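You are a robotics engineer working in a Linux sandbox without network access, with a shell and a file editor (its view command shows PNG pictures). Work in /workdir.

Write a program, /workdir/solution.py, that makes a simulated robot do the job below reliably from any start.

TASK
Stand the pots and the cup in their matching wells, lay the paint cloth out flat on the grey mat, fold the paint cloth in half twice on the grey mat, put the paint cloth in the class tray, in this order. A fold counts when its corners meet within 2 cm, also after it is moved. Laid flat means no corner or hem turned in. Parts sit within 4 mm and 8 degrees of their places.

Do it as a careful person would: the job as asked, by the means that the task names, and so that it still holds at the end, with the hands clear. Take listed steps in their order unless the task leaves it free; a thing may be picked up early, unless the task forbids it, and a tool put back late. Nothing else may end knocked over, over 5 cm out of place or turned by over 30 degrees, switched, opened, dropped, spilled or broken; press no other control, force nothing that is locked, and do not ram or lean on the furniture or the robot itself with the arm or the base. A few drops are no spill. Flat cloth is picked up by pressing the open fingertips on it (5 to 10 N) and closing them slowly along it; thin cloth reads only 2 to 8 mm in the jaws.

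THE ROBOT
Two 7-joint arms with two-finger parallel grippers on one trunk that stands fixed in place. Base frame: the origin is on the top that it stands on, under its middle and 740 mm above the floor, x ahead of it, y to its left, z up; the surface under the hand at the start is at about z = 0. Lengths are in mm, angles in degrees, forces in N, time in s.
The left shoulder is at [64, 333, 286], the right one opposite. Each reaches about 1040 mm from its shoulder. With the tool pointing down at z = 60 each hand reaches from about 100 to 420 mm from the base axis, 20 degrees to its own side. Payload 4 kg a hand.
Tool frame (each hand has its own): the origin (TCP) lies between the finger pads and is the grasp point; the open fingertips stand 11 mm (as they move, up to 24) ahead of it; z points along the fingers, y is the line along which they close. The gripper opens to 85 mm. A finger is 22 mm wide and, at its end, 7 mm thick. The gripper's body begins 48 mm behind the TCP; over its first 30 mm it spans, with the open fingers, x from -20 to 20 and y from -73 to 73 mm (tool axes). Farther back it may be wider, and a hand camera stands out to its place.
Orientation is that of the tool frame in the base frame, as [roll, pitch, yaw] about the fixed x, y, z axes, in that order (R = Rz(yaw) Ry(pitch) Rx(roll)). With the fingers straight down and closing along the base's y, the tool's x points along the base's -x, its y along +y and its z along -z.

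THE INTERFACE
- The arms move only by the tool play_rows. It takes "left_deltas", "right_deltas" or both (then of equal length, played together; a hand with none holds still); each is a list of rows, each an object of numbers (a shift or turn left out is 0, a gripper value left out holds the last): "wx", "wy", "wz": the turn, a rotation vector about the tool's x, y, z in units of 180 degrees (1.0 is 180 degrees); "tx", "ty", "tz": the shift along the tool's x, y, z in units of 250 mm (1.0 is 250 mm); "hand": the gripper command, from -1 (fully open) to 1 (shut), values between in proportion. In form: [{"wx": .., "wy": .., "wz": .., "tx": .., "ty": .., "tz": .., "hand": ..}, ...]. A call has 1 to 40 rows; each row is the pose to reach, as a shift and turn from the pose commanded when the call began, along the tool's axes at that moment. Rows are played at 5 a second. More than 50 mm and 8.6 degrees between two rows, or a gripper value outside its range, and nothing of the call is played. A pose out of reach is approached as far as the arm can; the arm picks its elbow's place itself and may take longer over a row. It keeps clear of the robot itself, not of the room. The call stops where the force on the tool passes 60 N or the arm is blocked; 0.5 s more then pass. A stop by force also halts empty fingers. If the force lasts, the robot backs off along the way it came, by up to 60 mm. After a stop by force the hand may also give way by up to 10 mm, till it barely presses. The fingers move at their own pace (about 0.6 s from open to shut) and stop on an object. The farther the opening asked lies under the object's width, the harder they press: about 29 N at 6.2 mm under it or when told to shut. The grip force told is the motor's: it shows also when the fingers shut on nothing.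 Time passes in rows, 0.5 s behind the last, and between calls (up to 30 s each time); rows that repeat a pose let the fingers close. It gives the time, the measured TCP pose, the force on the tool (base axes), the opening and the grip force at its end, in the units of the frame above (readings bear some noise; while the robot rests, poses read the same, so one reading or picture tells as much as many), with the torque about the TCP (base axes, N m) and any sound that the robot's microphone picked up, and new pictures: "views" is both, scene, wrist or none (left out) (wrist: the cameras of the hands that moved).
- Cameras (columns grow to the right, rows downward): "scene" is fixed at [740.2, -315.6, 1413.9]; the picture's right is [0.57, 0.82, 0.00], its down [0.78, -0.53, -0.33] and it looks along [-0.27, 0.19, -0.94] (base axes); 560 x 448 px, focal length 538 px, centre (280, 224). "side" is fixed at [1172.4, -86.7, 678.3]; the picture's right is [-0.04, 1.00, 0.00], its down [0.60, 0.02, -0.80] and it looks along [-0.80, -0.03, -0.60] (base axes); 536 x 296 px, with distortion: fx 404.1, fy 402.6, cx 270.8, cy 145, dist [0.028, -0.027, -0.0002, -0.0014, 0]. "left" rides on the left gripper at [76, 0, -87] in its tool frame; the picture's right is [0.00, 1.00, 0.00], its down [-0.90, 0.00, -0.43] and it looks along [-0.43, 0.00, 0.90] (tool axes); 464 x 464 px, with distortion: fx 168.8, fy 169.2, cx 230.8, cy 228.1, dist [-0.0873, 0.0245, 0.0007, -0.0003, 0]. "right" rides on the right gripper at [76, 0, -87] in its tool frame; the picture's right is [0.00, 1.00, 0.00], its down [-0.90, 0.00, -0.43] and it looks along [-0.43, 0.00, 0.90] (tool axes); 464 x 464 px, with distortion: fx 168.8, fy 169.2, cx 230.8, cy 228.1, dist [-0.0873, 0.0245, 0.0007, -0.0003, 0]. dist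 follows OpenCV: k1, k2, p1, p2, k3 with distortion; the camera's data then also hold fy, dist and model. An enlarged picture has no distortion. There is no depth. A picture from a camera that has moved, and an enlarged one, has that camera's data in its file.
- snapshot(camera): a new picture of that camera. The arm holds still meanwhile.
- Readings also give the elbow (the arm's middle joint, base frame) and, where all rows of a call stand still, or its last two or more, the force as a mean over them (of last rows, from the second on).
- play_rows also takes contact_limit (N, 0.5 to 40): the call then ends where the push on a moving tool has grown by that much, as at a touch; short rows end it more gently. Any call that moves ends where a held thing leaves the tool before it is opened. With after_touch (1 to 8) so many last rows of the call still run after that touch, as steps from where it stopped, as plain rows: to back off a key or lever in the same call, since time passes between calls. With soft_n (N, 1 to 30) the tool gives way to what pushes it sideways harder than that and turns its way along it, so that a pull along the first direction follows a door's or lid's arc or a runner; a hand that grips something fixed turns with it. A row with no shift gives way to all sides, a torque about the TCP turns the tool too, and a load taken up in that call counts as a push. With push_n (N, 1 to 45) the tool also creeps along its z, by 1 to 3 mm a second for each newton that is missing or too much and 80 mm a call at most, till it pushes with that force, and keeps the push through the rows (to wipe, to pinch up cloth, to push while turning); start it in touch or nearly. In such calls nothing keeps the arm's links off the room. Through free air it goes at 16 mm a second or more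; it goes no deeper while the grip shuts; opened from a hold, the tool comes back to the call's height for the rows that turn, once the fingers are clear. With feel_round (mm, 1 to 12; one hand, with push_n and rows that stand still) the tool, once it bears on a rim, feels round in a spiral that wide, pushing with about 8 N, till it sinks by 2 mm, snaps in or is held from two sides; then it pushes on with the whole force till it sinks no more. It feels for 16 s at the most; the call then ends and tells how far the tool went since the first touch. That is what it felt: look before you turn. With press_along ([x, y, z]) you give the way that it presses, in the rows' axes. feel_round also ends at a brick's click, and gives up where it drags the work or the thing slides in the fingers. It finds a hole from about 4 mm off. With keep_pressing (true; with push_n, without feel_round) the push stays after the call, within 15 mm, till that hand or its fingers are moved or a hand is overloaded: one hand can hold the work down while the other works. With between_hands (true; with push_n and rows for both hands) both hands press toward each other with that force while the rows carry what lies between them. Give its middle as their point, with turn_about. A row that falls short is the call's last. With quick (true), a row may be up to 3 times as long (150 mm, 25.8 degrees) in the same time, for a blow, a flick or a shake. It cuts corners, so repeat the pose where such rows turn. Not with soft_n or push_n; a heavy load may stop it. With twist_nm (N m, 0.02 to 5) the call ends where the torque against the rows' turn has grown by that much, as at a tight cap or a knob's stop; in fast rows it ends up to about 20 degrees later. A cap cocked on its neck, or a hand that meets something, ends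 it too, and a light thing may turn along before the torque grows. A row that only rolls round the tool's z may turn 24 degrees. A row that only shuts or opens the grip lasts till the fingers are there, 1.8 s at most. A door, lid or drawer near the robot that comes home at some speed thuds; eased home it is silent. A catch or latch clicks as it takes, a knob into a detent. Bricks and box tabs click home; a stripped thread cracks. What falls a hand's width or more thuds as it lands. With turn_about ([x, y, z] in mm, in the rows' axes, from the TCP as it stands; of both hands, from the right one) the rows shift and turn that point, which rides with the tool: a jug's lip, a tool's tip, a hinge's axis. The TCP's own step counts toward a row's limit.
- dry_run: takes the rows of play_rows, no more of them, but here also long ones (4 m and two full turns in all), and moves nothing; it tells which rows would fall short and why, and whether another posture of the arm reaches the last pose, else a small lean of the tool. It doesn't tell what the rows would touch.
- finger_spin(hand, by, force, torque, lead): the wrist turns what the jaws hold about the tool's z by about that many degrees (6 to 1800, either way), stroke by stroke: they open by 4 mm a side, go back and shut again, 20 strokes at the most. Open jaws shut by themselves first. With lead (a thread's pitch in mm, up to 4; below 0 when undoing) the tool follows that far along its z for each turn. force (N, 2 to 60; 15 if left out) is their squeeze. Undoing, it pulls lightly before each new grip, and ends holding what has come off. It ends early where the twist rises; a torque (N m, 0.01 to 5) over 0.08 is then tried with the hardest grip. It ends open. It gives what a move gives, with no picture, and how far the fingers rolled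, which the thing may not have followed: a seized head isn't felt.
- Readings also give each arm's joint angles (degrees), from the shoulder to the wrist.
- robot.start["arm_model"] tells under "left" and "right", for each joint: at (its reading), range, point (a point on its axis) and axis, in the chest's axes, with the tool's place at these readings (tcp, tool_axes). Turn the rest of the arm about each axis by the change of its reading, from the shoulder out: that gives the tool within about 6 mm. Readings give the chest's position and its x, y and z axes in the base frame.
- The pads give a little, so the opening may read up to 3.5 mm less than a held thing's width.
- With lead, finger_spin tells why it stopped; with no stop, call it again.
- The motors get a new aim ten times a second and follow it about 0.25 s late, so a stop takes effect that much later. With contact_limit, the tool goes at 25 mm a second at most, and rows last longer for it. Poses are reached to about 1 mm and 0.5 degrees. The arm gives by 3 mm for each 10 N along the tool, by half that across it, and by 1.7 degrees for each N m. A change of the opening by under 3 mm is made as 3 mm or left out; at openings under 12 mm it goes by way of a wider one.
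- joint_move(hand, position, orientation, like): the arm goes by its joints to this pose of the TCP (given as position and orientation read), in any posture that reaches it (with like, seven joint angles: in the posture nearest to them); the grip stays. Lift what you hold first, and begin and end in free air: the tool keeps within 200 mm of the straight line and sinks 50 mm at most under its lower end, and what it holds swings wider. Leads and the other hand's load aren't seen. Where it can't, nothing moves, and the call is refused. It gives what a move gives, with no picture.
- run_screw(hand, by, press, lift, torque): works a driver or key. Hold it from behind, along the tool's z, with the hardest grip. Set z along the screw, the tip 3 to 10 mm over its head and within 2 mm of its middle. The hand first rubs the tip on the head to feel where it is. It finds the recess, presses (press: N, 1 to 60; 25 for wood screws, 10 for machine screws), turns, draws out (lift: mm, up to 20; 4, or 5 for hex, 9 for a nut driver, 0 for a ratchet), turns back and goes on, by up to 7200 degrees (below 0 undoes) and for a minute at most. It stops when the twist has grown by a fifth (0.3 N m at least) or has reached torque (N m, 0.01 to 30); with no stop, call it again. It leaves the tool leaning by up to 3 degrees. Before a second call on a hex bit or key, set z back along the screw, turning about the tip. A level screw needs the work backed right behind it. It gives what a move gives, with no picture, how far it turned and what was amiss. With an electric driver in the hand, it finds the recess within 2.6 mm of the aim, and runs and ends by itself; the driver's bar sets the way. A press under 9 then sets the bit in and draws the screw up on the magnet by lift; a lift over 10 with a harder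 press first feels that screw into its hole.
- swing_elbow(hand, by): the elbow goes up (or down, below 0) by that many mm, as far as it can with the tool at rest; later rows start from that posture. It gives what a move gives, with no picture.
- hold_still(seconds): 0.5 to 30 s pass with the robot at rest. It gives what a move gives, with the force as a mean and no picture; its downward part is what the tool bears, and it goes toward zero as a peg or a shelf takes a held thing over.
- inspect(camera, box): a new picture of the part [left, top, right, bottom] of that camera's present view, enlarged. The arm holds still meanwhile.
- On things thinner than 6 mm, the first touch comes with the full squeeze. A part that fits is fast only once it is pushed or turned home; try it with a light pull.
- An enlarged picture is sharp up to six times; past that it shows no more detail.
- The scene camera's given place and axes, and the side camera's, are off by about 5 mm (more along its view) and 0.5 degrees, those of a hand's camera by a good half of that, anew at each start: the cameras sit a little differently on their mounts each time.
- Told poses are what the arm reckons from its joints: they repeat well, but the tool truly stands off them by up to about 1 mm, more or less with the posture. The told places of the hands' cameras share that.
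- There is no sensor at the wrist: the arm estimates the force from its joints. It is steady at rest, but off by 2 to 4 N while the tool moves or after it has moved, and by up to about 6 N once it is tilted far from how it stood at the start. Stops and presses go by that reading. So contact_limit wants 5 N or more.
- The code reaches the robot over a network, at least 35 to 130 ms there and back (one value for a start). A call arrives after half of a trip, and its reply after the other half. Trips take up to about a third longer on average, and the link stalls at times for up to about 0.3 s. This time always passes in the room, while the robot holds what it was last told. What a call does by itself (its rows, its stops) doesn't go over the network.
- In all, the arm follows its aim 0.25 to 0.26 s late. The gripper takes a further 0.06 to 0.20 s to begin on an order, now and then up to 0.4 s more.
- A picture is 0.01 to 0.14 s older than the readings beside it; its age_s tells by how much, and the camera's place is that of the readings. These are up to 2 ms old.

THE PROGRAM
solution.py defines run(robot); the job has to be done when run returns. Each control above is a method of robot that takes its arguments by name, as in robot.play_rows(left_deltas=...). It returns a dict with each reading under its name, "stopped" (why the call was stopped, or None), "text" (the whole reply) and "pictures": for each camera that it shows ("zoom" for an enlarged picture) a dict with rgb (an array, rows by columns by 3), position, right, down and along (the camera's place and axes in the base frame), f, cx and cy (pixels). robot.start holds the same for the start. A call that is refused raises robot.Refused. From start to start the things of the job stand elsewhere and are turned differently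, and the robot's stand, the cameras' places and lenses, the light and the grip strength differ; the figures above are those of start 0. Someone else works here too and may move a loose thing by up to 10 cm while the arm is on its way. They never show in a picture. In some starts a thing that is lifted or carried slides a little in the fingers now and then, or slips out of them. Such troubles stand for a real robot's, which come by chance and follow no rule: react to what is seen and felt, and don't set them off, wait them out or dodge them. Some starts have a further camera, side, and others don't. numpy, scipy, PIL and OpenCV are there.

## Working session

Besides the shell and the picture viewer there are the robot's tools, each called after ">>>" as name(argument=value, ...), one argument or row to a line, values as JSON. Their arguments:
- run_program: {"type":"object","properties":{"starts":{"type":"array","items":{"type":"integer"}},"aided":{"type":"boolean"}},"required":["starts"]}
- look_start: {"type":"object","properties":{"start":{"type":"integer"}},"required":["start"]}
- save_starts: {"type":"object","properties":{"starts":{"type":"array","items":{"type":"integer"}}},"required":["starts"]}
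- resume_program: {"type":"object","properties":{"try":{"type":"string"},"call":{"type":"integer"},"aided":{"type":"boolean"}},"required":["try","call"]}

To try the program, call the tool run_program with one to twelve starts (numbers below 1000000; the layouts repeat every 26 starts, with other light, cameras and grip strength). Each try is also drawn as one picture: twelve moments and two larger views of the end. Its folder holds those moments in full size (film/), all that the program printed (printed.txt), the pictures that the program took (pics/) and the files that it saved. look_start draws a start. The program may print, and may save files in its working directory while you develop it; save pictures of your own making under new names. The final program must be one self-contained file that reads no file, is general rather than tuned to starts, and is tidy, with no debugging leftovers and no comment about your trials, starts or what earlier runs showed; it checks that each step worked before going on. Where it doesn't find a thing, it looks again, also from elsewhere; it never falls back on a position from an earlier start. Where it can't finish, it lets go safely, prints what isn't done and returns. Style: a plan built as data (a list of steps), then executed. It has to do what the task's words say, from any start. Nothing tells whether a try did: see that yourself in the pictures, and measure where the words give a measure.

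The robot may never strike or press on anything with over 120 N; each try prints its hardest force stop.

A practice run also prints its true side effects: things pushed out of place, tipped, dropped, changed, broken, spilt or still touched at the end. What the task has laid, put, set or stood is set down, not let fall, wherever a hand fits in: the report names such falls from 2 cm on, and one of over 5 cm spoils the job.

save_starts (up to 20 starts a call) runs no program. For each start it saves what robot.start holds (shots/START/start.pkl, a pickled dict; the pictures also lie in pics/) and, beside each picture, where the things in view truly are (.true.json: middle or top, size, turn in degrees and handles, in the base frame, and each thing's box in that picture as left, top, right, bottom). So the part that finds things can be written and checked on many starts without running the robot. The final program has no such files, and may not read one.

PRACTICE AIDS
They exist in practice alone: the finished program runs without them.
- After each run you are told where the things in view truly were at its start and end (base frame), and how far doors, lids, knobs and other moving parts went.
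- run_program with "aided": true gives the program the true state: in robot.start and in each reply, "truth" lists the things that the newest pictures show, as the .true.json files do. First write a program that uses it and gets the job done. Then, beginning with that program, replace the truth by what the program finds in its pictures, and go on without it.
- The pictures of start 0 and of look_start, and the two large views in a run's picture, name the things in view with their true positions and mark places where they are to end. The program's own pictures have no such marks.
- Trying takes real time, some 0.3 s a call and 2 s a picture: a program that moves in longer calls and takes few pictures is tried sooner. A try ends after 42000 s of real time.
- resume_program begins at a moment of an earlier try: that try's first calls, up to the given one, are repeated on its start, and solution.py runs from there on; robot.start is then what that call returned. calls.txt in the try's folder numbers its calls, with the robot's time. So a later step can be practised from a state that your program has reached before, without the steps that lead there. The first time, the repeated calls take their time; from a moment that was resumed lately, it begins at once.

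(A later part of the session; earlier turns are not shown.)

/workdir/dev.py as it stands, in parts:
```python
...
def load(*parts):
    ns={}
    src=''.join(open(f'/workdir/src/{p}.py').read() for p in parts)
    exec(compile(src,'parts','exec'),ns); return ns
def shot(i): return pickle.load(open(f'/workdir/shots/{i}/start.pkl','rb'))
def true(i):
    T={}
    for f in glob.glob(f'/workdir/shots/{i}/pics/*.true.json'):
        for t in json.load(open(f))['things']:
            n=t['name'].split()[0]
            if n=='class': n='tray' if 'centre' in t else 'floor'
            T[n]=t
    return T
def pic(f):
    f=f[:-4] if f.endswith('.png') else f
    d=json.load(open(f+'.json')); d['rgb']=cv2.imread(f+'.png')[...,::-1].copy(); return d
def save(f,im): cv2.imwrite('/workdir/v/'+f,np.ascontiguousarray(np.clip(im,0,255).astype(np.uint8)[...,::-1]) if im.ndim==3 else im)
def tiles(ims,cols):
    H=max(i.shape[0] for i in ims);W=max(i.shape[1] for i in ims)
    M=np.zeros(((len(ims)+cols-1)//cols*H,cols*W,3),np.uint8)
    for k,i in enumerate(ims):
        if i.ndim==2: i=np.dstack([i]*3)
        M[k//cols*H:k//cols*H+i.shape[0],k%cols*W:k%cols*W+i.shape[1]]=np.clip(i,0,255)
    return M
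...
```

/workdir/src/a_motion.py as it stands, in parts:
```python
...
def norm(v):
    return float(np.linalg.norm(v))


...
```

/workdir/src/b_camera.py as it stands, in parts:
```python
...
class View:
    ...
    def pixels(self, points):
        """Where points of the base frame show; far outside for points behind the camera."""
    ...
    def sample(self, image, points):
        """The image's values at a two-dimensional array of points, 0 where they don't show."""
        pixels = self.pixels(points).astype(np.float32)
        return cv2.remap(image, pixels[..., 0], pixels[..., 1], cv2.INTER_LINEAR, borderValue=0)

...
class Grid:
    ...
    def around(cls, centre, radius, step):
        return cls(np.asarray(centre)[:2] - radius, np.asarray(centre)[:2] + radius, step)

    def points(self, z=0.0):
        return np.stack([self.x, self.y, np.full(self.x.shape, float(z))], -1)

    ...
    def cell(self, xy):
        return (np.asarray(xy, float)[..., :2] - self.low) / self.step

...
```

```bash
cd /workdir; cat src/f_hands.py src/x_dev.py src/e11*.py
```

```text
LONG, SHORT = 390.0, 270.0
DIAGONAL = math.hypot(LONG, SHORT)
TIP = tip_ahead(0)
PINCH_GAP, PINCH_PRESS = 50.0, 2.0
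Pinch = collections.namedtuple("Pinch", "xy across top")


def tip_pose(point, yaw, lean):
    pose = Pose((0, 0, 0), yaw, lean)
    return pose.but(p=point - TIP * pose.axes[:, 2])


def tip_of(pose):
    return pose.p + TIP * pose.axes[:, 2]


def pressed(pose, gap, depth):
    """The pose with the fingertips, at this opening, that much lower than the shut ones were."""
    return pose.shifted((TIP - tip_ahead(gap)) * pose.axes[:, 2] - depth * UP)


def easy(hand, pose):
    """Whether the arm reaches the pose with room to move on in any direction."""
    joints, spare = posture(hand, pose)
    return spare > 9 and joints[3] > 38


def eased(hand, point, yaw, apart=(0.0, 0.0)):
    """The pose with the fingertips at a point that leans as little as the arm's joints allow, or None.

    An upright upper arm lets the elbow wander, so that is worth some more lean."""
    outward, found = unit(point[:2] - SHOULDER[hand][:2]), None
    for lean in sorted(range(-72, 49, 6), key=abs):
        pose = tip_pose(point, yaw, apart + lean * outward)
        if found and abs(lean) > norm(found.lean - apart) + 20:
            break
        if easy(hand, pose):
            if posture(hand, pose)[0][1] > 5:
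                return pose
            found = found or pose
    return found


def raised(hand, pose, height=110.0):
    """The pose with the fingertips lifted to at least this height."""
    tip = tip_of(pose)
    return pose if tip[2] > height else eased(hand, at(tip, height), pose.yaw, pose.lean) or pose.but(z=height + TIP)


def pinch_pose(hand, pinch, yaw, apart=(0.0, 0.0)):
    """The pose in which both fingertips bear on the cloth alike, or None."""
    least = apart @ along(yaw)
    for tilt in sorted(range(-42, 43, 6), key=lambda tilt: abs(tilt - least)):
        point = at(pinch.xy, pinch.top + 11 * abs(math.sin(math.radians(tilt))))
        pose = wound(hand, tip_pose(point, yaw, tilt * along(yaw)))
        if easy(hand, pose) and clearance(pose, PINCH_GAP, ROBOT_POSTS) > 10:
            return pose
    return None


def leans_apart(points):
    """How each of two hands that work close together leans away from the other."""
    if len(points) < 2:
        return [np.zeros(2)]
    between = (points[0] - points[1])[:2]
    lean = unit(between) * np.clip((230 - norm(between)) / 6, 0, 20)
    return [lean, -lean]


def follow(starts, paths):
    """Each hand's poses along its path of (fingertip point, turn since the start), or None."""
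    ways = {hand: [] for hand in starts}
    for stage in zip(*paths):
        for hand, (point, turn), apart in zip(starts, stage, leans_apart([point for point, _ in stage])):
            ways[hand].append(eased(hand, point, starts[hand].yaw + turn, apart))
            if ways[hand][-1] is None:
                return None
    return ways


def drape(end, way, hang, floor=0.0):
    """Fingertip points that lay hanging cloth down behind the hand. They begin flatly, to sweep its tail back."""
    rest = hang - 35
    steps = [(112 + 1.03 * rest, hang + 20)] + [(12 + 1.03 * z, z) for z in (rest, (rest + 30) / 2, 30, 10)] + [(0, 4)]
    return [at(end - way * back, floor + z) for back, z in steps]


class ClothHands:
    """Pinches cloth with one hand or both, carries it and lets it go."""

    def __init__(self, rig):
        self.rig = rig

    def approach(self, poses):
        """Ways to just over these poses, with an idle hand going out of the way."""
        ways = {}
        for hand in HANDS:
            here = self.rig.pose(hand)
            goal = poses[hand].shifted(45 * UP) if hand in poses else PARK[hand]
            if hand in poses or norm(here.p - goal.p) > 30:
                lifted = raised(hand, here)
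                ways[hand] = [lifted] + swing(hand, lifted, raised(hand, goal)) + [goal]
        count = max(map(len, ways.values()))
        return {hand: way[:-1] + way[-1:] * (count + 1 - len(way)) for hand, way in ways.items()}

    def plan(self, choices, hands=HANDS):
        """The easiest of the choices (cost, pinches, paths, note) that the robot can play, or None."""
        options = []
        for cost, pinches, paths, note in choices:
            aparts = leans_apart([pinch.xy for pinch in pinches])
            for order in itertools.permutations(hands, len(pinches)):
                for sides in itertools.product((-90, 90), repeat=len(pinches)):
                    poses = {hand: pinch_pose(hand, pinch, pinch.across + side, apart)
                             for hand, pinch, side, apart in zip(order, pinches, sides, aparts)}
                    ways = None if None in poses.values() else follow(poses, paths)
                    if ways:
                        strain = self.strain({hand: [poses[hand]] + ways[hand] for hand in poses})
                        options.append((cost + strain, poses, ways, dict(zip(order, pinches)), note))
        for cost, poses, ways, pinches, note in sorted(options, key=lambda option: option[0])[:10]:
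            log("  plan", round(cost), note, {h: (round(p.yaw), p.lean.round().tolist()) for h, p in poses.items()})  #D
            count = len(next(iter(ways.values()))) + 1
            if self.rig.reachable({hand: way + ([poses[hand]] + ways[hand] if hand in poses else way[-1:] * count)
                                   for hand, way in self.approach(poses).items()}):
                return poses, ways, pinches, note
        return None

    def strain(self, ways):
        """What speaks against these ways: leans, far turns of the wrists, and hands or arms in each other's way."""
        cost = 0.0
        for hand, way in ways.items():
            cost += norm(way[0].lean) + np.mean([norm(pose.lean) for pose in way]) + norm(way[-1].lean)
            cost += 0.05 * abs(way[0].yaw - self.rig.pose(hand).yaw)
            cost += 0.6 * max(max(-pose.p[1] * np.sign(SHOULDER[hand][1]) + 0.3 * pose.p[2] for pose in way) - 300, 0)
            cost += 0.3 * max(max(abs(pose.yaw - azimuth(hand, pose) - 180) for pose in way) - 120, 0)
        if len(ways) == 2:
            pairs = list(zip(ways["left"], ways["right"]))
            cost += 0.5 * max(max(right.p[1] - left.p[1] + 40 for left, right in pairs), 0)
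            cameras = [norm(left.p - right.p + (left.axes - right.axes) @ CAMERA_ON_TOOL) for left, right in pairs]
            cost += 0.3 * max(max(min(norm(pairs[0][0].p - pairs[0][1].p), 250) + 100 - apart
                                  for apart in cameras), 0) * (norm(pairs[0][0].p - pairs[0][1].p) < 270)
        return cost

    def pinch(self, poses, wide, slides=None):
        """Presses the open fingertips on the cloth and closes them along it.

        A hand with a slide moves that way as it closes, so that the finger on that side stays put."""
        rig = self.rig
        rig.move(self.approach(poses), gap=wide)
        rig.move({hand: pressed(pose, wide, -10) for hand, pose in poses.items()}, speed=120, gap=wide)
        steps = [(wide, depth) for depth in (-5, -1, PINCH_PRESS, PINCH_PRESS)]
        steps += [(gap, PINCH_PRESS) for gap in (*np.linspace(wide, 13, round(wide / 7))[1:], 0)] + [(0, 0.5)]
        tracks = {}
        for hand, pose in poses.items():
            slide = at(slides[hand], 0) / 2 if slides else np.zeros(3)
            tracks[hand] = [(pressed(pose, gap, depth).shifted(slide * (wide - gap)), gap) for gap, depth in steps]
        rig.play(tracks, pressing=True)
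        log("PINCH", wide, {h: rig.gap(h) for h in poses})  #D

    def holding(self, hands):
        return all(self.rig.gap(hand) > 0.35 for hand in hands)

    def stretch(self, limit):
        """Moves the hands apart till the cloth between them is taut; returns their distance."""
        rig = self.rig
        here = {hand: rig.pose(hand) for hand in HANDS}
        between = tip_of(here["left"]) - tip_of(here["right"])
        step = unit(between) * (limit - norm(between)) / 2
        rig.move({"left": here["left"].shifted(step), "right": here["right"].shifted(-step)}, speed=25, contact_limit=6)
        return norm(tip_of(rig.pose("left")) - tip_of(rig.pose("right")))

    def spread(self, outward, slack=0.0):
        """Opens the fingers along the table while each hand moves outward, which draws its pleat flat."""
        steps = [(0, -4, -2), (0, -6, 1.2)] + [(gap, (gap - 13) / 2 + slack * (gap - 13) / 39, 1.2) for gap in (13, 22, 32, 42, 52)]
        steps += [(52, 27 + slack, 1.2), (52, 34 + slack, 1.2), (52, 34 + slack, -6), (52, 34 + slack, -40)]
        tracks = {}
        for hand, way in outward.items():
            here = self.rig.pose(hand)
            axes = here.axes
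            tracks[hand] = [(pressed(here, gap, depth + tip_of(here)[2] - 11 * abs(axes[2, 0]) - gap / 2 * abs(axes[2, 1]))
                             .shifted(at(way * out, 0)), gap) for gap, out, depth in steps]
        self.rig.play(tracks)

    def release(self, hands, forward=(0.0, 0.0), wide=45):
        """Opens the fingers and tips the pleat over to the front."""
        here = {hand: self.rig.pose(hand) for hand in hands}
        moves = [(0, 0, 20), (0, 1, wide), (0, 2, wide), (8, 8, wide), (14, 25, wide), (14, 60, wide)]
        self.rig.play({hand: [(pose.shifted(at(np.multiply(forward, away), up)), gap) for away, up, gap in moves]
                       for hand, pose in here.items()})
import time
T0 = time.time()
def log(*a):
    with open('log.txt', 'a') as f: print(*a, file=f)
def thing(r, name):
    return [t for t in (r.get('truth') or []) if t['name'].startswith(name)]
def true_xy(g, v):
    t = thing(g.now, v.paint + ' ')
    return t[0]['centre'] if t else ''
def trace(g, hands, tag=''):
    L = g.now; g.n = getattr(g, 'n', 0) + 1
    log(f"     .{tag} t={L['t']} R{time.time()-T0:.0f}", *[f"{h[0]}:{L[h+'_position']} F{[round(v) for v in L[h+'_ft_force']]} g{L[h+'_finger_gap']} q{[round(v) for v in L[h+'_joint angles']]}".replace(', ',',') for h in hands], ' '.join(L.get('pictures') or {}))
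    for l in L['text'].split('\n'):
        if not l.startswith(('t:', 'left_', 'right_', 'chest', 'left joints', 'right joints')): log('       !', l[:220])
def truth(g, r=None, quiet=False):
    t = thing(r or g.now, 'paint cloth')
    if not t:
        t = thing(g.call('snapshot', camera='scene'), 'paint cloth')
    if t:
        t = t[0]; g.open = t.get('lies_open')
        if not quiet: log('  TRUE cloth', {k: v for k, v in t.items() if k not in ('name', 'box', 'corners')})
        return np.array(t['own_corners']), np.array(t['centre'])
import os, re
def look(g, xy, tag, height=450):
    yaw = heading(np.asarray(xy[:2]) - SHOULDER['right'][:2]) + 180
    for lean in range(0, -41, -5):
        pose = Pose((0, 0, 0), yaw, lean * along(yaw + 180)); pose = pose.but(p=at(xy, height) - pose.axes @ CAMERA_ON_TOOL)
        if posture('right', pose)[1] > 9: break
    here = {h: g.pose(h) for h in HANDS}
    g.move({h: [raised(h, here[h]), goal] for h, goal in (('left', PARK['left'].but(yaw=180)), ('right', pose))}, gap=85, rest=1, views='wrist')
    log('LOOK', tag, g.now['t'])
    C, m = truth(g)
    g.call('inspect', camera='right', box=[102, 10, 362, 270])
    if time.time() - T0 > 3600: raise Trouble('time')
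    for h in HANDS:
        if abs(g.now[h + '_joint angles'][2]) > 40: g.reset_elbow(h, g.pose(h))
    return C[:, :2], m

def one_hand(g, H, mat, corner, inward):
    choices = []
    for dev, pull in itertools.product((0, -25, 25), (0, 110, 220, 330)):
      for way, ex in ((90, 170), (90, 120), (-90, 210), (0, 190), (45, 180), (135, 180)):
        d = along(way); end = np.array([440, mat[1]]) + d * ex
        xy = corner + 54 * along(inward + dev / 2); q = xy + 25 * along(inward + dev)
        t = wrap(way + 180 - inward - dev); step = pull * unit(mat - q)
        choices.append((abs(dev) * 0.3 + 0.1 * abs(t) + (way != 90) * 20 + (ex == 120) * 8 + pull * 0.03, [Pinch(xy, inward + dev, 0)],
                        [[(at(q, 40), 0), (at(q + step / 3, 220), 0), (at(q + step, 445), t / 2)] + [(p, t) for p in drape(end, d, 410)]], way))
    poses, ways, P, way = H.plan(choices, ['right']) or H.plan(choices, ['left'])
    H.pinch(poses, 50, {h: along(p.across) for h, p in P.items()})
    g.move({h: w[:4] for h, w in ways.items()}, rest=3); g.move({h: w[4:] for h, w in ways.items()}, speed=150)
    H.spread({h: along(way) for h in poses})

def two_hand(g, H, mat, pinches, body, guess, slack, gap):
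    a, b = pinches[0].xy, pinches[1].xy
    if a[1] < b[1]: pinches = pinches[::-1]; a, b = b, a
    y0 = np.clip(0, mat[1] - 50, mat[1] + 50)
    turn = wrap(90 - heading(a - b)); span = min(norm(a - b) - gap, guess[0])
    turns = [wrap(-90 - pinches[0].across), wrap(90 - pinches[1].across)]
    ways_ = [0, 180] if body is None else [180 if along(heading(body) + turn)[0] > 0 else 0]
    choices = []
    for way in ways_:
        d = along(way); end = np.array([425, y0]) + d * (guess[1] / 2 - 6); mid = drape(end, d, guess[1])
        paths = []
        for p, s, t in zip(pinches, (1, -1), turns):
            q = p.xy + gap / 2 * along(p.across); o = np.array([0, s * span / 2, 0])
            paths.append([(at(q, 35), 0), (at((q + (mid[0] + o)[:2]) / 2, guess[1] * 0.85), t / 2), (mid[0] + o + 40 * UP, t)] + [(m + (0, s * guess[0] / 2, 0), t) for m in mid])
        choices.append((0, pinches, paths, way))
    plan = H.plan(choices)
    if not plan: log('NOPLAN'); return False
    poses, ways, P, way = plan
    H.pinch(poses, gap, {h: along(p.across) for h, p in P.items()})
    g.move({h: w[:1] for h, w in ways.items()}, speed=100)
    if not H.holding(HANDS):
        log('MISSED'); g.move({h: g.pose(h).shifted(-28 * UP) for h in HANDS}); H.release(HANDS); return False
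    g.move({h: w[1:3] for h, w in ways.items()}, speed=170, rest=1)
    span = H.stretch(guess[0] + 60); log('SPAN', span, guess)
    g.call('snapshot', camera='scene'); truth(g)
    span -= 8; d = along(way); end = np.array([425, y0]) + d * (guess[1] / 2 - 6)
    ways = follow({h: g.pose(h) for h in HANDS}, [[(p + (0, s * (span / 2 - slack * ramp(p[2], 30, 4)), 0), 0) for p in drape(end, d, guess[1])] for s in (1, -1)])
    g.move(ways, speed=140, rest=1, views='wrist'); truth(g)
    H.spread({'left': along(90), 'right': along(-90)}, slack)
    return True

def hem_pinches(a, b, inside, inset):
    e = unit(b - a); n = np.array([-e[1], e[0]]); n *= np.sign(n @ (inside[:2] - a))
    return [Pinch(a + e * inset + n * 13, heading(e), 0), Pinch(b - e * inset + n * 13, heading(-e), 0)], n

def midfold(g, H, a, b, across, half, centres, insets, top, gap, dirs=(1, -1)):
    e = unit(b - a); P = [Pinch(a + e * insets[0], heading(across), top), Pinch(b - e * insets[1], heading(across), top)]
    mid = (a + b) / 2; choices = []; hang = half - gap / 2
    for s in dirs:
      for centre in centres:
        d = across * s; end = centre + d * (half / 2 - 20)
        choices.append((0.15 * abs(centre[1] - 30), P, [[(at(p.xy, 30), 0), (at(p.xy, hang + 25), 0)] + [(q + at(p.xy - mid, 0), 0) for q in drape(end, d, hang)] for p in P], d))
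    poses, ways, P, d = H.plan(choices)
    H.pinch(poses, gap)
    g.move({h: w[:1] for h, w in ways.items()}, speed=80, views='wrist'); truth(g)
    g.move({h: w[1:3] for h, w in ways.items()}, speed=140, rest=3, views='wrist'); truth(g)
    g.move({h: w[3:] for h, w in ways.items()}, speed=110, views='wrist'); truth(g)
    return d, {h: w[-1] for h, w in ways.items()}

def worst(C):
    return max(abs(norm(C[i] - C[j]) - L) for i, j, L in ((0, 1, LONG), (2, 3, LONG), (1, 2, SHORT), (0, 3, SHORT), (0, 2, DIAGONAL), (1, 3, DIAGONAL)))

def run(robot):
    g = Rig(robot); H = ClothHands(g); log(os.getcwd())
    S = int(re.search(r'start(\d+)', os.getcwd())[1])
    mat = np.array(thing(robot.start, 'grey mat')[0]['top'])[:2]
    try:
        C, m = truth(g); C = C[:, :2]
        g.reset_elbow('left', PARK['left']); g.reset_elbow('right', PARK['right'].but(yaw=170))
        one_hand(g, H, mat, C[3], heading(m[:2] - C[3]))
        for _ in range(2):
            C, m = look(g, (430, mat[1] - 10), 'kite')
            i, j = max(((1, 3), (0, 2)), key=lambda p: norm(C[p[0]] - C[p[1]])); d = unit(C[i] - C[j])
            if two_hand(g, H, mat, [Pinch(C[j] + 54 * d, heading(d), 0), Pinch(C[i] - 54 * d, heading(-d), 0)], None, (320, 215), 8, 50): break
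        last = None; slack = (14, 4)[S % 2]; inset, gap = ((46, 48), (42, 42))[S // 2 % 2]
        for k in range(5):
            C, m = look(g, (430, mat[1] - 30), 'pass%d' % k)
            log('NOTE worst', round(worst(C)), slack, inset)
            if g.open >= 0.96 and worst(C) < 15: break
            if k == 4: raise Trouble('not flat')
            i, j = min([(0, 1), (2, 3)], key=lambda p: -norm(C[p[0]] - C[p[1]]) + 100 * (p == last)); log('NOTE hold', i, j)
            P, n = hem_pinches(C[i], C[j], m, inset)
            if two_hand(g, H, mat, P, n, (390 - 2 * inset - gap, 255), slack, gap): last = (i, j)
        u = unit(C[0] + C[3] - C[1] - C[2]); m = C.mean(0); gap = (58, 52)[S // 4 % 2]
        cs = [np.array([425, y]) for y in (mat[1] - 140, mat[1] - 80, mat[1] - 20)]
        d, ends = midfold(g, H, (C[0] + C[1]) / 2, (C[2] + C[3]) / 2, u, 195, cs, (14, 14), 0, gap)
        H.release(HANDS, d); ends = [tip_of(p)[:2] for p in ends.values()]
        C, m = look(g, np.mean(ends, 0) - d * 75, 'fold1', 350)
        log('MISMATCH1', round(norm(C[0] - C[1])), round(norm(C[2] - C[3])))
        v = unit(C[2] + C[3] - C[0] - C[1]); a = C.mean(0); n = np.array([-v[1], v[0]]); b = a + n * np.sign(n @ d) * 192
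        d2, held = midfold(g, H, a, b, v * -np.sign(v[0]), 135, [np.array([x, (a + b)[1] / 2]) for x in (400, 440)], (30, 20), 1, gap, (1,))
        H.release(HANDS, wide=44)
        g.move({h: p.shifted(60 * UP) for h, p in held.items()}, rest=8, views='wrist'); C, m = truth(g)
        log('MISMATCH2', round(max(norm(p - q) for p in C for q in C)))
        px = View(robot.start['pictures']['scene']).pixels(m); l, t = int(np.clip(px[0] - 60, 0, 440)), int(np.clip(px[1] - 60, 0, 328))
        g.call('inspect', camera='scene', box=[l, t, l + 120, t + 120])
        tray = np.array(thing(g.call('snapshot', camera='scene'), 'class tray')[-1].get('centre') or at(mat + (85, -482), 0))[:2]
        tips = {h: tip_of(p) for h, p in held.items()}; half = norm(tips['left'] - tips['right']) / 2
        turn = wrap(180 - heading(d2)); hang = 135 - gap / 2; paths = []
        for h, s in (('left', 1), ('right', -1)):
            q = tips[h][:2]; far = tray + (137, s * half); ridge = tray + (100 - hang, s * half)
            paths.append([(at(q, 30), 0), (at(q - d2 * hang * 0.6, hang * 0.8), 0), (at(q - d2 * hang, hang + 45), 0), (at((far[0], q[1] - 60), hang + 45), turn), (at(far, hang + 45), turn),
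                          (at(far, hang + 10), turn), (at(far - (35, 0), hang + 8), turn), (at(ridge + (25, 0), 30), turn), (at(ridge, 11), turn)])
        ways = follow(held, paths)
        g.move({h: pressed(p, 48, 0).shifted(at(d2 * 4, 0)) for h, p in held.items()}, speed=80, gap=48)
        g.play({h: [(pressed(p, q, 2 if q else 1).shifted(at(d2 * q / 12, 0)), q) for q in (48, 48, 41, 34, 27, 20, 13, 0)] for h, p in held.items()}, pressing=True)
        log('PINCH regrip', {h: g.gap(h) for h in HANDS})
        g.move({h: w[:1] for h, w in ways.items()}, speed=80, views='wrist'); truth(g)
        g.move({h: w[1:5] for h, w in ways.items()}, speed=130, rest=2, views='wrist'); truth(g)
        g.move({h: w[5:] for h, w in ways.items()}, speed=80, views='wrist'); truth(g)
        H.release(HANDS, along(180) * 0.5, 30)
        C, m = look(g, tray + (27, 0), 'tray', 300)
        log('MISMATCH3', round(max(norm(p - q) for p in C for q in C)))
    except Exception as e:
        import traceback; log(traceback.format_exc())
```

```bash
cd /workdir; cat looks.py; cat dev.py; ls runs | tail -50; which gcc cc g++ clang tcc rustc go; python3 -c "import numba" 
```

```text
import sys,glob,os,re,json,numpy as np,cv2,dev
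ns=dev.load('a_motion','b_camera')
run=sys.argv[1]; rows=[]; step=float(os.environ.get('STEP',2.3)); sel=os.environ.get('SEL')
for d in sorted(glob.glob(f'runs/{run}_start*'),key=lambda d:int(d.split('start')[1])):
    if len(sys.argv)>2 and d.split('start')[1] not in sys.argv[2:]: continue
    ims=[]; L=open(d+'/log.txt').read(); looks=re.findall(r"LOOK (\w+).*\n.*?'centre': (\[.*?\]).*own_corners': (\[\[.*?\]\]).*?'lies_open': ([\d.]+)",L)
    for f,(tag,c,C,o) in zip(sorted(glob.glob(d+'/pics/*_zoom.png')),looks):
        if sel and not re.match(sel,tag): continue
        P=dev.pic(f); v=ns['View'](P); c=np.array(eval(c))[:2]; R=float(os.environ.get('R',270)); G=ns['Grid'](c-R,c+R,step)
        im=v.sample(v.rgb,G.points(2)).astype(np.uint8)[::-1,::-1].copy()
        for k,p in enumerate(eval(C)):
            q=(np.array(im.shape[:2])-1-G.cell(p)); cv2.circle(im,(int(q[1]),int(q[0])),3,[(0,255,0),(0,255,255),(0,0,255),(255,0,255)][k],1)
        cv2.putText(im,f"{d.split('start')[1]} {tag} {o}",(3,14),0,0.45,(255,255,0),1); ims.append(im)
    rows.append(ims)
n=max(map(len,rows)); z=np.zeros_like(rows[0][0])
if os.environ.get('COLS'): dev.save('a.png',dev.tiles([i for r in rows for i in r],int(os.environ['COLS'])))
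else: dev.save('a.png',dev.tiles([i for r in rows for i in r+[z]*(n-len(r))],n))
import pickle, json, glob, os, sys
import numpy as np, cv2
def load(*parts):
    ns={}
    src=''.join(open(f'/workdir/src/{p}.py').read() for p in parts)
    exec(compile(src,'parts','exec'),ns); return ns
def shot(i): return pickle.load(open(f'/workdir/shots/{i}/start.pkl','rb'))
def true(i):
    T={}
    for f in glob.glob(f'/workdir/shots/{i}/pics/*.true.json'):
        for t in json.load(open(f))['things']:
            n=t['name'].split()[0]
            if n=='class': n='tray' if 'centre' in t else 'floor'
            T[n]=t
    return T
def pic(f):
    f=f[:-4] if f.endswith('.png') else f
    d=json.load(open(f+'.json')); d['rgb']=cv2.imread(f+'.png')[...,::-1].copy(); return d
def save(f,im): cv2.imwrite('/workdir/v/'+f,np.ascontiguousarray(np.clip(im,0,255).astype(np.uint8)[...,::-1]) if im.ndim==3 else im)
def tiles(ims,cols):
    H=max(i.shape[0] for i in ims);W=max(i.shape[1] for i in ims)
    M=np.zeros(((len(ims)+cols-1)//cols*H,cols*W,3),np.uint8)
    for k,i in enumerate(ims):
        if i.ndim==2: i=np.dstack([i]*3)
        M[k//cols*H:k//cols*H+i.shape[0],k%cols*W:k%cols*W+i.shape[1]]=np.clip(i,0,255)
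    return M
import re
def runviews(run,ns,hand='right',gap=None):
    """wrist views of a run with the mount from its log; .tcp is worked out from the camera"""
    m=np.zeros(6); gaps=[]
    for l in open(f'/workdir/runs/{run}/log.txt'):
        if l.startswith('tray ') and hand=='right': m=np.array(re.findall(r'\[(.*?)\]',l)[2].split(),float)
        if l.startswith('mount '+hand): m=np.array(re.findall(r'\[(.*?)\]',l)[0].split(),float)
        q=re.search(hand[0]+r':\[(.*?)\] F\[(.*?)\] g([\d.]+)',l)
        if q and l.rstrip().endswith(('right','left')): gaps.append((np.array(q[1].split(','),float),float(q[3]),float(re.search(r't=([\d.]+)',l)[1])))
    out=[]
    for f in sorted(glob.glob(f'/workdir/runs/{run}/pics/*_{hand}.png'))[1:]:
        P=pic(f); d,a=np.array(P['down']),np.array(P['along']); x=-0.9026*d-0.4305*a; z=-0.4305*d+0.9026*a
        tcp=np.array(P['position'])-76*x+87*z
        g=min(gaps,key=lambda g:np.linalg.norm(g[0]-tcp))
        v=ns['View'](P,g[1]).remounted(m); v.name=os.path.basename(f)[:3]; v.tcp=tcp; v.gap=g[1]; v.t=g[2]; out.append(v)
    return out
007_start24
007_start25
007_start4
007_start7
008_start1
008_start10
008_start11
008_start19
008_start22
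008_start25
008_start4
008_start7
009_start0
009_start10
009_start13
009_start2
009_start22
009_start25
010_start10
011_start10
012_start10
013_start10
014_start0
014_start10
014_start12
014_start13
014_start2
014_start22
014_start23
014_start25
014_start3
014_start5
014_start8
014_start9
015_start8
016_start8
017_start8
018_start8
019_start29
019_start30
019_start31
019_start34
019_start36
019_start38
019_start39
019_start48
019_start49
019_start51
019_start52
019_start53which: no gcc in (/usr/local/sbin:/usr/local/bin:/usr/sbin:/usr/bin:/sbin:/bin)
which: no cc in (/usr/local/sbin:/usr/local/bin:/usr/sbin:/usr/bin:/sbin:/bin)
which: no g++ in (/usr/local/sbin:/usr/local/bin:/usr/sbin:/usr/bin:/sbin:/bin)
which: no clang in (/usr/local/sbin:/usr/local/bin:/usr/sbin:/usr/bin:/sbin:/bin)
which: no tcc in (/usr/local/sbin:/usr/local/bin:/usr/sbin:/usr/bin:/sbin:/bin)
which: no rustc in (/usr/local/sbin:/usr/local/bin:/usr/sbin:/usr/bin:/sbin:/bin)
which: no go in (/usr/local/sbin:/usr/local/bin:/usr/sbin:/usr/bin:/sbin:/bin)
Traceback (most recent call last):
  File "<string>", line 1, in <module>
    import numba
ModuleNotFoundError: No module named 'numba'
```

View /workdir/start0/pics/000_scene.png

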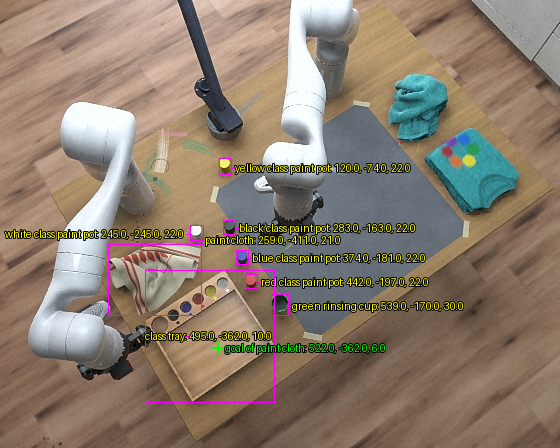

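View /workdir/start0/pics/000_side.png

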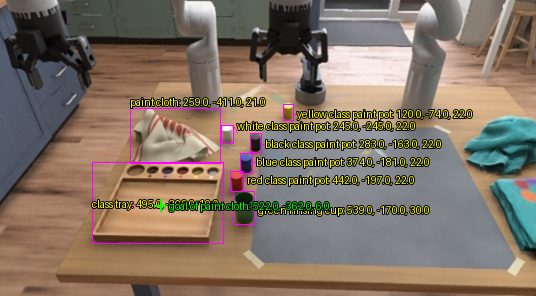

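```bash
cd /workdir; STEP=2.6 SEL='kite|pass' python3 looks.py 014 0 2 3 5 9 10 12; python3 -c "
import cv2; print(cv2.imread('v/a.png').shape)"
```

```text
(1456, 1040, 3)
```

View /workdir/v/a.png

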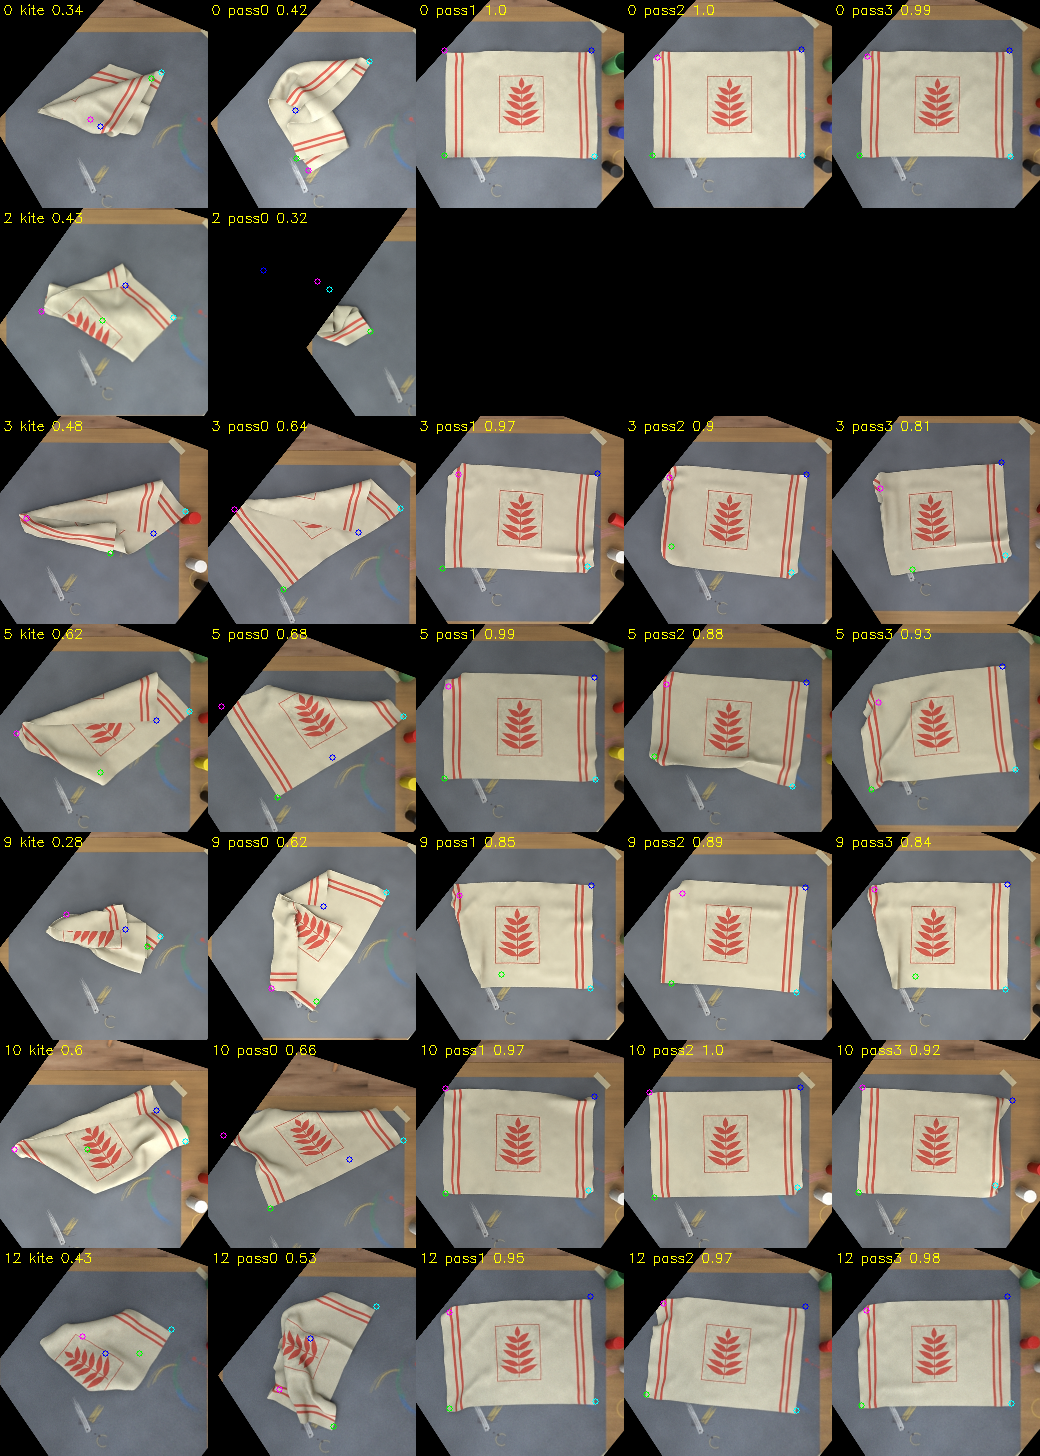

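```bash
cd /workdir; ls runs/008_start1/pics | head -80 | tr '\n' ' '; cat > t12.py <<'E'
import dev,numpy as np,cv2
ns=dev.load('a_motion','b_camera')
ims=[]
for i in range(26):
    s=dev.shot(i); T=dev.true(i); t=T['paint']; C=np.array(t['own_corners']); c=np.array(t['centre'])
    print(i,c.tolist(),(C-[c[0],c[1],0]).round().astype(int).tolist(),t.get('lies_open'))
E
python3 t12.py
```

```text
000_left.json 000_left.png 000_right.json 000_right.png 000_scene.json 000_scene.png 000_side.json 000_side.png 001_left.json 001_left.png 001_right.json 001_right.png 002_left.json 002_left.png 002_right.json 002_right.png 004_right.json 004_right.png 005_right.json 005_right.png 007_right.json 007_right.png 008_right.json 008_right.png 011_right.json 011_right.png 016_right.json 016_right.png 020_right.json 020_right.png 022_right.json 022_right.png 027_right.json 027_right.png 031_right.json 031_right.png 034_right.json 034_right.png 039_right.json 039_right.png 044_right.json 044_right.png 047_right.json 047_right.png 049_right.json 049_right.png 054_right.json 054_right.png 060_right.json 060_right.png 062_right.json 062_right.png 067_right.json 067_right.png 071_right.json 071_right.png 075_right.json 075_right.png 077_right.json 077_right.png 080_right.json 080_right.png 082_right.json 082_right.png 084_left.json 084_left.png 084_right.json 084_right.png 086_left.json 086_left.png 086_right.json 086_right.png 088_right.json 088_right.png 091_right.json 091_right.png 093_right.json 093_right.png 095_left.json 095_left.png 0 [259.0, -411.0, 21.0] [[25, -10, 1], [-64, -67, 1], [91, -63, 1], [25, 151, 2]] 0.28
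1 [245.0, -337.0, 22.0] [[20, 4, 1], [-56, -71, 1], [81, -54, 1], [22, 152, 5]] 0.27
2 [229.0, -322.0, 22.0] [[11, -6, 1], [-101, -54, 2], [76, -90, 1], [78, 133, 1]] 0.29
3 [261.0, -328.0, 20.0] [[17, -4, 2], [-68, -85, 1], [93, -32, 1], [21, 157, 1]] 0.29
4 [226.0, -357.0, 24.0] [[23, 8, 1], [-76, -67, 1], [69, -62, 1], [32, 145, 25]] 0.28
5 [243.0, -375.0, 22.0] [[14, -10, 1], [-77, -62, 1], [85, -34, 1], [30, 162, 2]] 0.29
6 [263.0, -335.0, 21.0] [[18, -17, 5], [-75, -93, 3], [82, -57, 1], [30, 151, 2]] 0.3
7 [263.0, -396.0, 22.0] [[26, -10, 1], [-85, -87, 3], [84, -52, 1], [12, 156, 1]] 0.3
8 [249.0, -365.0, 23.0] [[9, -3, 1], [-85, -69, 4], [87, -32, 1], [38, 160, 1]] 0.27
9 [253.0, -362.0, 23.0] [[26, 2, 1], [-62, -68, 1], [75, -64, 13], [36, 145, 1]] 0.27
10 [210.0, -327.0, 22.0] [[24, 1, 1], [-75, -94, 1], [92, -55, 1], [40, 154, 2]] 0.3
11 [219.0, -315.0, 21.0] [[12, 2, 1], [-83, -81, 5], [97, -26, 1], [10, 159, 1]] 0.27
12 [250.0, -387.0, 23.0] [[21, -4, 1], [-76, -62, 1], [74, -81, 1], [50, 146, 1]] 0.27
13 [273.0, -345.0, 19.0] [[14, 1, 1], [-80, -89, 4], [90, -37, 1], [9, 153, 1]] 0.28
14 [210.0, -329.0, 24.0] [[10, 7, 1], [-85, -61, 4], [74, -29, 1], [55, 151, 1]] 0.28
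15 [262.0, -329.0, 19.0] [[23, 1, 1], [-65, -110, 3], [81, -67, 1], [-1, 160, 1]] 0.29
16 [262.0, -318.0, 20.0] [[25, -14, 1], [-74, -69, 1], [101, -63, 1], [18, 158, 1]] 0.3
17 [274.0, -324.0, 20.0] [[15, -1, 1], [-83, -87, 3], [85, -57, 1], [7, 163, 1]] 0.31
18 [250.0, -332.0, 20.0] [[14, -3, 1], [-86, -73, 3], [78, -54, 1], [33, 155, 1]] 0.29
19 [195.0, -394.0, 22.0] [[25, -12, 1], [-78, -96, -2], [90, -53, 1], [38, 150, 1]] 0.27
20 [273.0, -333.0, 22.0] [[11, 8, 1], [-91, -75, 3], [84, -31, 1], [42, 159, 1]] 0.3
21 [255.0, -342.0, 21.0] [[22, 8, 1], [-56, -65, 2], [83, -60, 1], [19, 146, 1]] 0.29
22 [208.0, -515.0, 21.0] [[22, -4, 1], [-67, -75, 1], [67, -64, 1], [29, 150, 1]] 0.28
23 [268.0, -467.0, 24.0] [[11, 0, 1], [-87, -68, 4], [92, -40, 1], [46, 150, 1]] 0.27
24 [204.0, -347.0, 20.0] [[12, -8, 1], [-78, -91, 2], [96, -56, 1], [-3, 155, 1]] 0.28
25 [182.0, -384.0, 24.0] [[13, 4, 1], [-85, -67, 3], [84, -36, 1], [47, 147, 1]] 0.26
```

```bash
cd /workdir; cat > t12.py <<'E'
import dev,numpy as np,cv2,glob
ns=dev.load('a_motion','b_camera')
ims=[]
for run in ['008_start1','008_start10','008_start11','008_start19','008_start22','008_start25','008_start4','008_start7']:
    i=int(run.split('start')[1]); t=dev.true(i)['paint']; C=np.array(t['own_corners'])
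    best=None
    for f in sorted(glob.glob(f'runs/{run}/pics/*_right.png'))[1:9]:
        v=ns['View'](dev.pic(f),85); p=C[3]+[0,-40,0]
        d=p-v.position; px=v.pixels(p)
        sc=np.linalg.norm(d)*(1+ (np.hypot(d[0],d[1])/abs(d[2]))**2)+(1000 if px[1]>235 else 0)
        if best is None or sc<best[0]: best=(sc,v)
    v=best[1]; G=ns['Grid'].around(C[3]+[-10,-70,0],130,1.0)
    im=v.sample(v.rgb,G.points(5)).astype(np.uint8)[::-1,::-1].copy()
    q=(np.array(im.shape[:2])-1-G.cell(C[3])); cv2.circle(im,(int(q[1]),int(q[0])),3,(255,0,255),1)
    ims.append(im)
dev.save('a.png',dev.tiles(ims,4))
E
python3 t12.py
```

```text
(no output)
```

View /workdir/v/a.png

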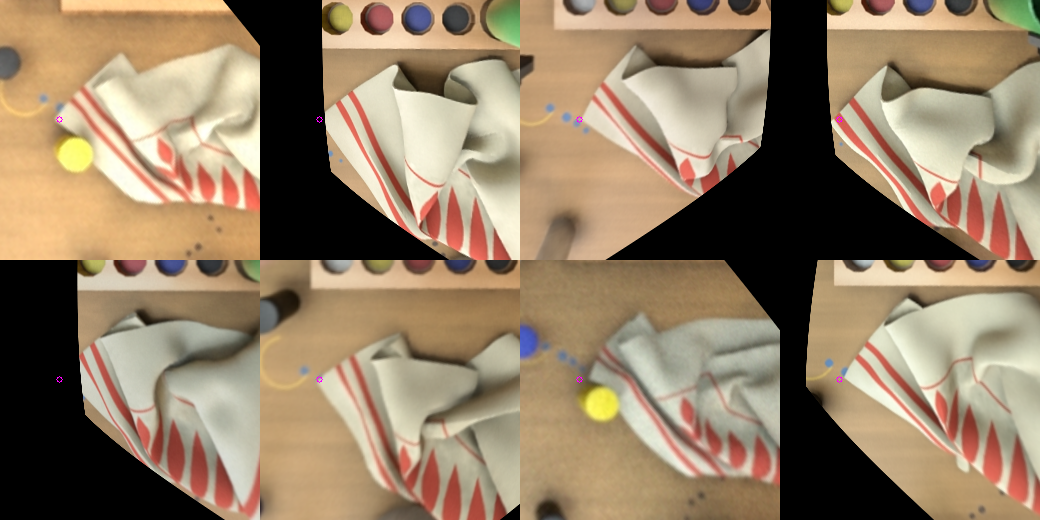

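```bash
cd /workdir
cat src/c_rigid.py | sed -n 1,60p; grep -n "def \|^class \|^[A-Z_]* =" src/d_pots.py; cat src/e4.py; python3 - <<'E'
import dev
for i in range(26):
    T=dev.true(i); print(i,{k:v for k,v in T['grey'].items() if k in('top','turn','size','centre')},T['tray'].get('turn'),end=' | ')
E
```

```text
Vessel = collections.namedtuple("Vessel", "name paint foot rim height profile mouth squeeze")
Lie = collections.namedtuple("Lie", "centre axis score")
POTS = [Vessel(paint + " pot", paint, 13.6, 14.7, 44.0, ((0.79, 0.80), (13.6, 14.7)), 0.0, 6.5)
        for paint in ("black", "blue", "red", "yellow", "white")]
CUP = Vessel("cup", "green", 18.0, 22.3, 60.0, ((0.0, 1.0), (18.0, 22.3)), 20.0, 4.8)
UP = np.array([0.0, 0.0, 1.0])
TABLE = ((-100.0, -640.0), (720.0, 540.0))


class Tray:
    """The class tray. Its own axes: u from the wells to the open part, v along the wells."""

    TOP, FLOOR = 20.0, 6.0
    DOTS = np.array([(-68.0, -51.8 + 38.0 * k) for k in range(5)])
    POT_WELLS = DOTS - (24.0, 0.0)
    CUP_WELL = np.array([-90.0, -93.4])
    BAY, BAY_SIZE = np.array([27.0, 0.0]), np.array([174.0, 234.0])

    def __init__(self, centre, yaw, paints):
        self.centre, self.yaw, self.paints = np.array(centre, float), float(yaw), list(paints)

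    @property
    def axes(self):
        return np.array([along(self.yaw), along(self.yaw + 90)])

    def place(self, uv):
        return self.centre + np.asarray(uv, float) @ self.axes

    def local(self, xy):
        return (np.asarray(xy, float)[..., :2] - self.centre) @ self.axes.T

    def well(self, vessel):
        return self.place(self.CUP_WELL if vessel is CUP else self.POT_WELLS[self.paints.index(vessel.paint)])

    def dots(self):
        return np.column_stack([self.place(self.DOTS), np.full(5, self.TOP)])


def find_tray(views):
    """The tray by its row of five painted wells and the dots beside them, or None."""
    grid = Grid((150, -700), (700, 0), 3.0)
    paints = [pot.paint for pot in POTS]
    wells, dots = {}, {}
    for paint in paints:
        wells[paint] = np.zeros(grid.x.shape, np.float32)
        dots[paint] = np.zeros(grid.x.shape, np.float32)
        for view in views:
            seen = view.paints[paint] * view.clear
            floor = view.sample(seen, grid.points(Tray.FLOOR + 2))
            top = view.sample(seen, grid.points(Tray.TOP))
            wells[paint] += np.maximum(grid.ring_mean(floor, 9) - 2 * grid.ring_mean(floor, 26, 20), 0)
            dots[paint] += np.maximum(grid.ring_mean(top, 3.1) - 2 * grid.ring_mean(top, 12, 8), 0)
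    best = (0.0, None)
    for yaw in np.arange(-45.0, 45.1, 2.5):
        axes = Tray((0, 0), yaw, paints).axes
        middle = Tray.POT_WELLS[2]

        def moved(image, uv):
            return ndimage.shift(image, -np.round((uv - middle) @ axes / grid.step), order=0)
2:CAMERA_ON_TOOL = np.array([76.0, 0.0, -87.0])
3:PARK = {"left": Pose((400, 540, 330), 150), "right": Pose((460, -470, 330), 110)}
4:REST = Pose((420, -250, 250), 180)
5:ROBOT_POSTS = np.array([(0, 0, 48, 50), (52, -11, 15, 105), (52, 11, 15, 105), (25, 0, 28, 105), (-10, 0, 28, 200),
7:SURVEY_LOOKS = [[((400, -330), 90), ((290, -130), 130)],
10:TILTS = (0, -4, 4, *range(-56, -7, 8), *range(8, 57, 8))
13:def other(hand):
17:def look_pose(hand, target, height, yaw):
23:def tool_pose(hand, point, yaw, tilt, depth):
30:def hand_balls(gap):
41:def clearance(pose, gap, posts):
52:def cloth_posts(views):
67:class Hold:
70:    def __init__(self, hand, vessel, lie, yaw, tilt, slope, depth):
79:    def pose(self, point, yaw, slope):
87:class PotWork:
90:    def __init__(self, rig):
99:    def way_to(self, hand, pose):
107:    def look(self, hand, pose, gap=None):
111:    def park(self, hand):
115:    def barred(self, vessel):
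120:    def survey(self, looks):
137:    def look_at_tray(self, yaw, height=205.0):
145:    def find_wells(self):
164:    def check_tray(self):
177:    def tray_stays(self):
184:    def posts(self, but):
196:    def holds(self, hand, vessel, lie):
215:    def best_goal(self, hold, wells=True):
236:    def carry_way(self, hold, start, goal):
259:    def plan(self, hand, vessel, lie):
282:    def sight(self, hold, lie):
291:    def examine(self, vessel, near):
299:            def merit(pose):
315:    def lower(self, hand, pose):
324:    def grip(self, hold):
335:    def holding(self, hold):
338:    def let_go(self, hold):
343:    def insert(self, hold, goal):
360:    def move_vessel(self, hold, goal):
384:    def is_seated(self, vessel, view):
392:    def locate(self, vessel, searches):
398:    def stand(self, vessel):
def run(robot):
    g = Rig(robot); W = PotWork(g)
    W.find_wells()
    for v in [CUP] + POTS:
        try: W.stand(v)
        except Trouble as e:
            print('trouble', e)
    log('POTS DONE', len(W.stood))
0 {'top': [410.0, 120.0, 0.0], 'size': [540.0, 500.0]} None | 1 {'top': [410.0, 170.0, 0.0], 'size': [540.0, 500.0]} None | 2 {'top': [410.0, 220.0, 0.0], 'size': [540.0, 500.0]} None | 3 {'top': [410.0, 170.0, 0.0], 'size': [540.0, 500.0]} None | 4 {'top': [410.0, 170.0, 0.0], 'size': [540.0, 500.0]} None | 5 {'top': [410.0, 170.0, 0.0], 'size': [540.0, 500.0]} None | 6 {'top': [410.0, 170.0, 0.0], 'size': [540.0, 500.0]} None | 7 {'top': [410.0, 120.0, 0.0], 'size': [540.0, 500.0]} None | 8 {'top': [410.0, 170.0, 0.0], 'size': [540.0, 500.0]} None | 9 {'top': [410.0, 170.0, 0.0], 'size': [540.0, 500.0]} None | 10 {'top': [360.0, 220.0, 0.0], 'size': [540.0, 500.0]} None | 11 {'top': [360.0, 220.0, 0.0], 'size': [540.0, 500.0]} None | 12 {'top':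 [410.0, 170.0, 0.0], 'size': [540.0, 500.0]} None | 13 {'top': [410.0, 170.0, 0.0], 'size': [540.0, 500.0]} None | 14 {'top': [360.0, 220.0, 0.0], 'size': [540.0, 500.0]} None | 15 {'top': [410.0, 170.0, 0.0], 'size': [540.0, 500.0]} None | 16 {'top': [410.0, 170.0, 0.0], 'size': [540.0, 500.0]} None | 17 {'top': [410.0, 170.0, 0.0], 'size': [540.0, 500.0]} None | 18 {'top': [410.0, 170.0, 0.0], 'size': [540.0, 500.0]} None | 19 {'top': [360.0, 170.0, 0.0], 'size': [540.0, 500.0]} None | 20 {'top': [410.0, 170.0, 0.0], 'size': [540.0, 500.0]} None | 21 {'top': [410.0, 220.0, 0.0], 'size': [540.0, 500.0]} None | 22 {'top': [360.0, 20.0, 0.0], 'size': [540.0, 500.0]} None | 23 {'top': [410.0, 70.0, 0.0], 'size': [540.0, 500.0]} None | 24 {'top': [360.0, 170.0, 0.0], 'size': [540.0, 500.0]} None | 25 {'top': [360.0, 120.0, 0.0], 'size': [540.0, 500.0]} None | 
```

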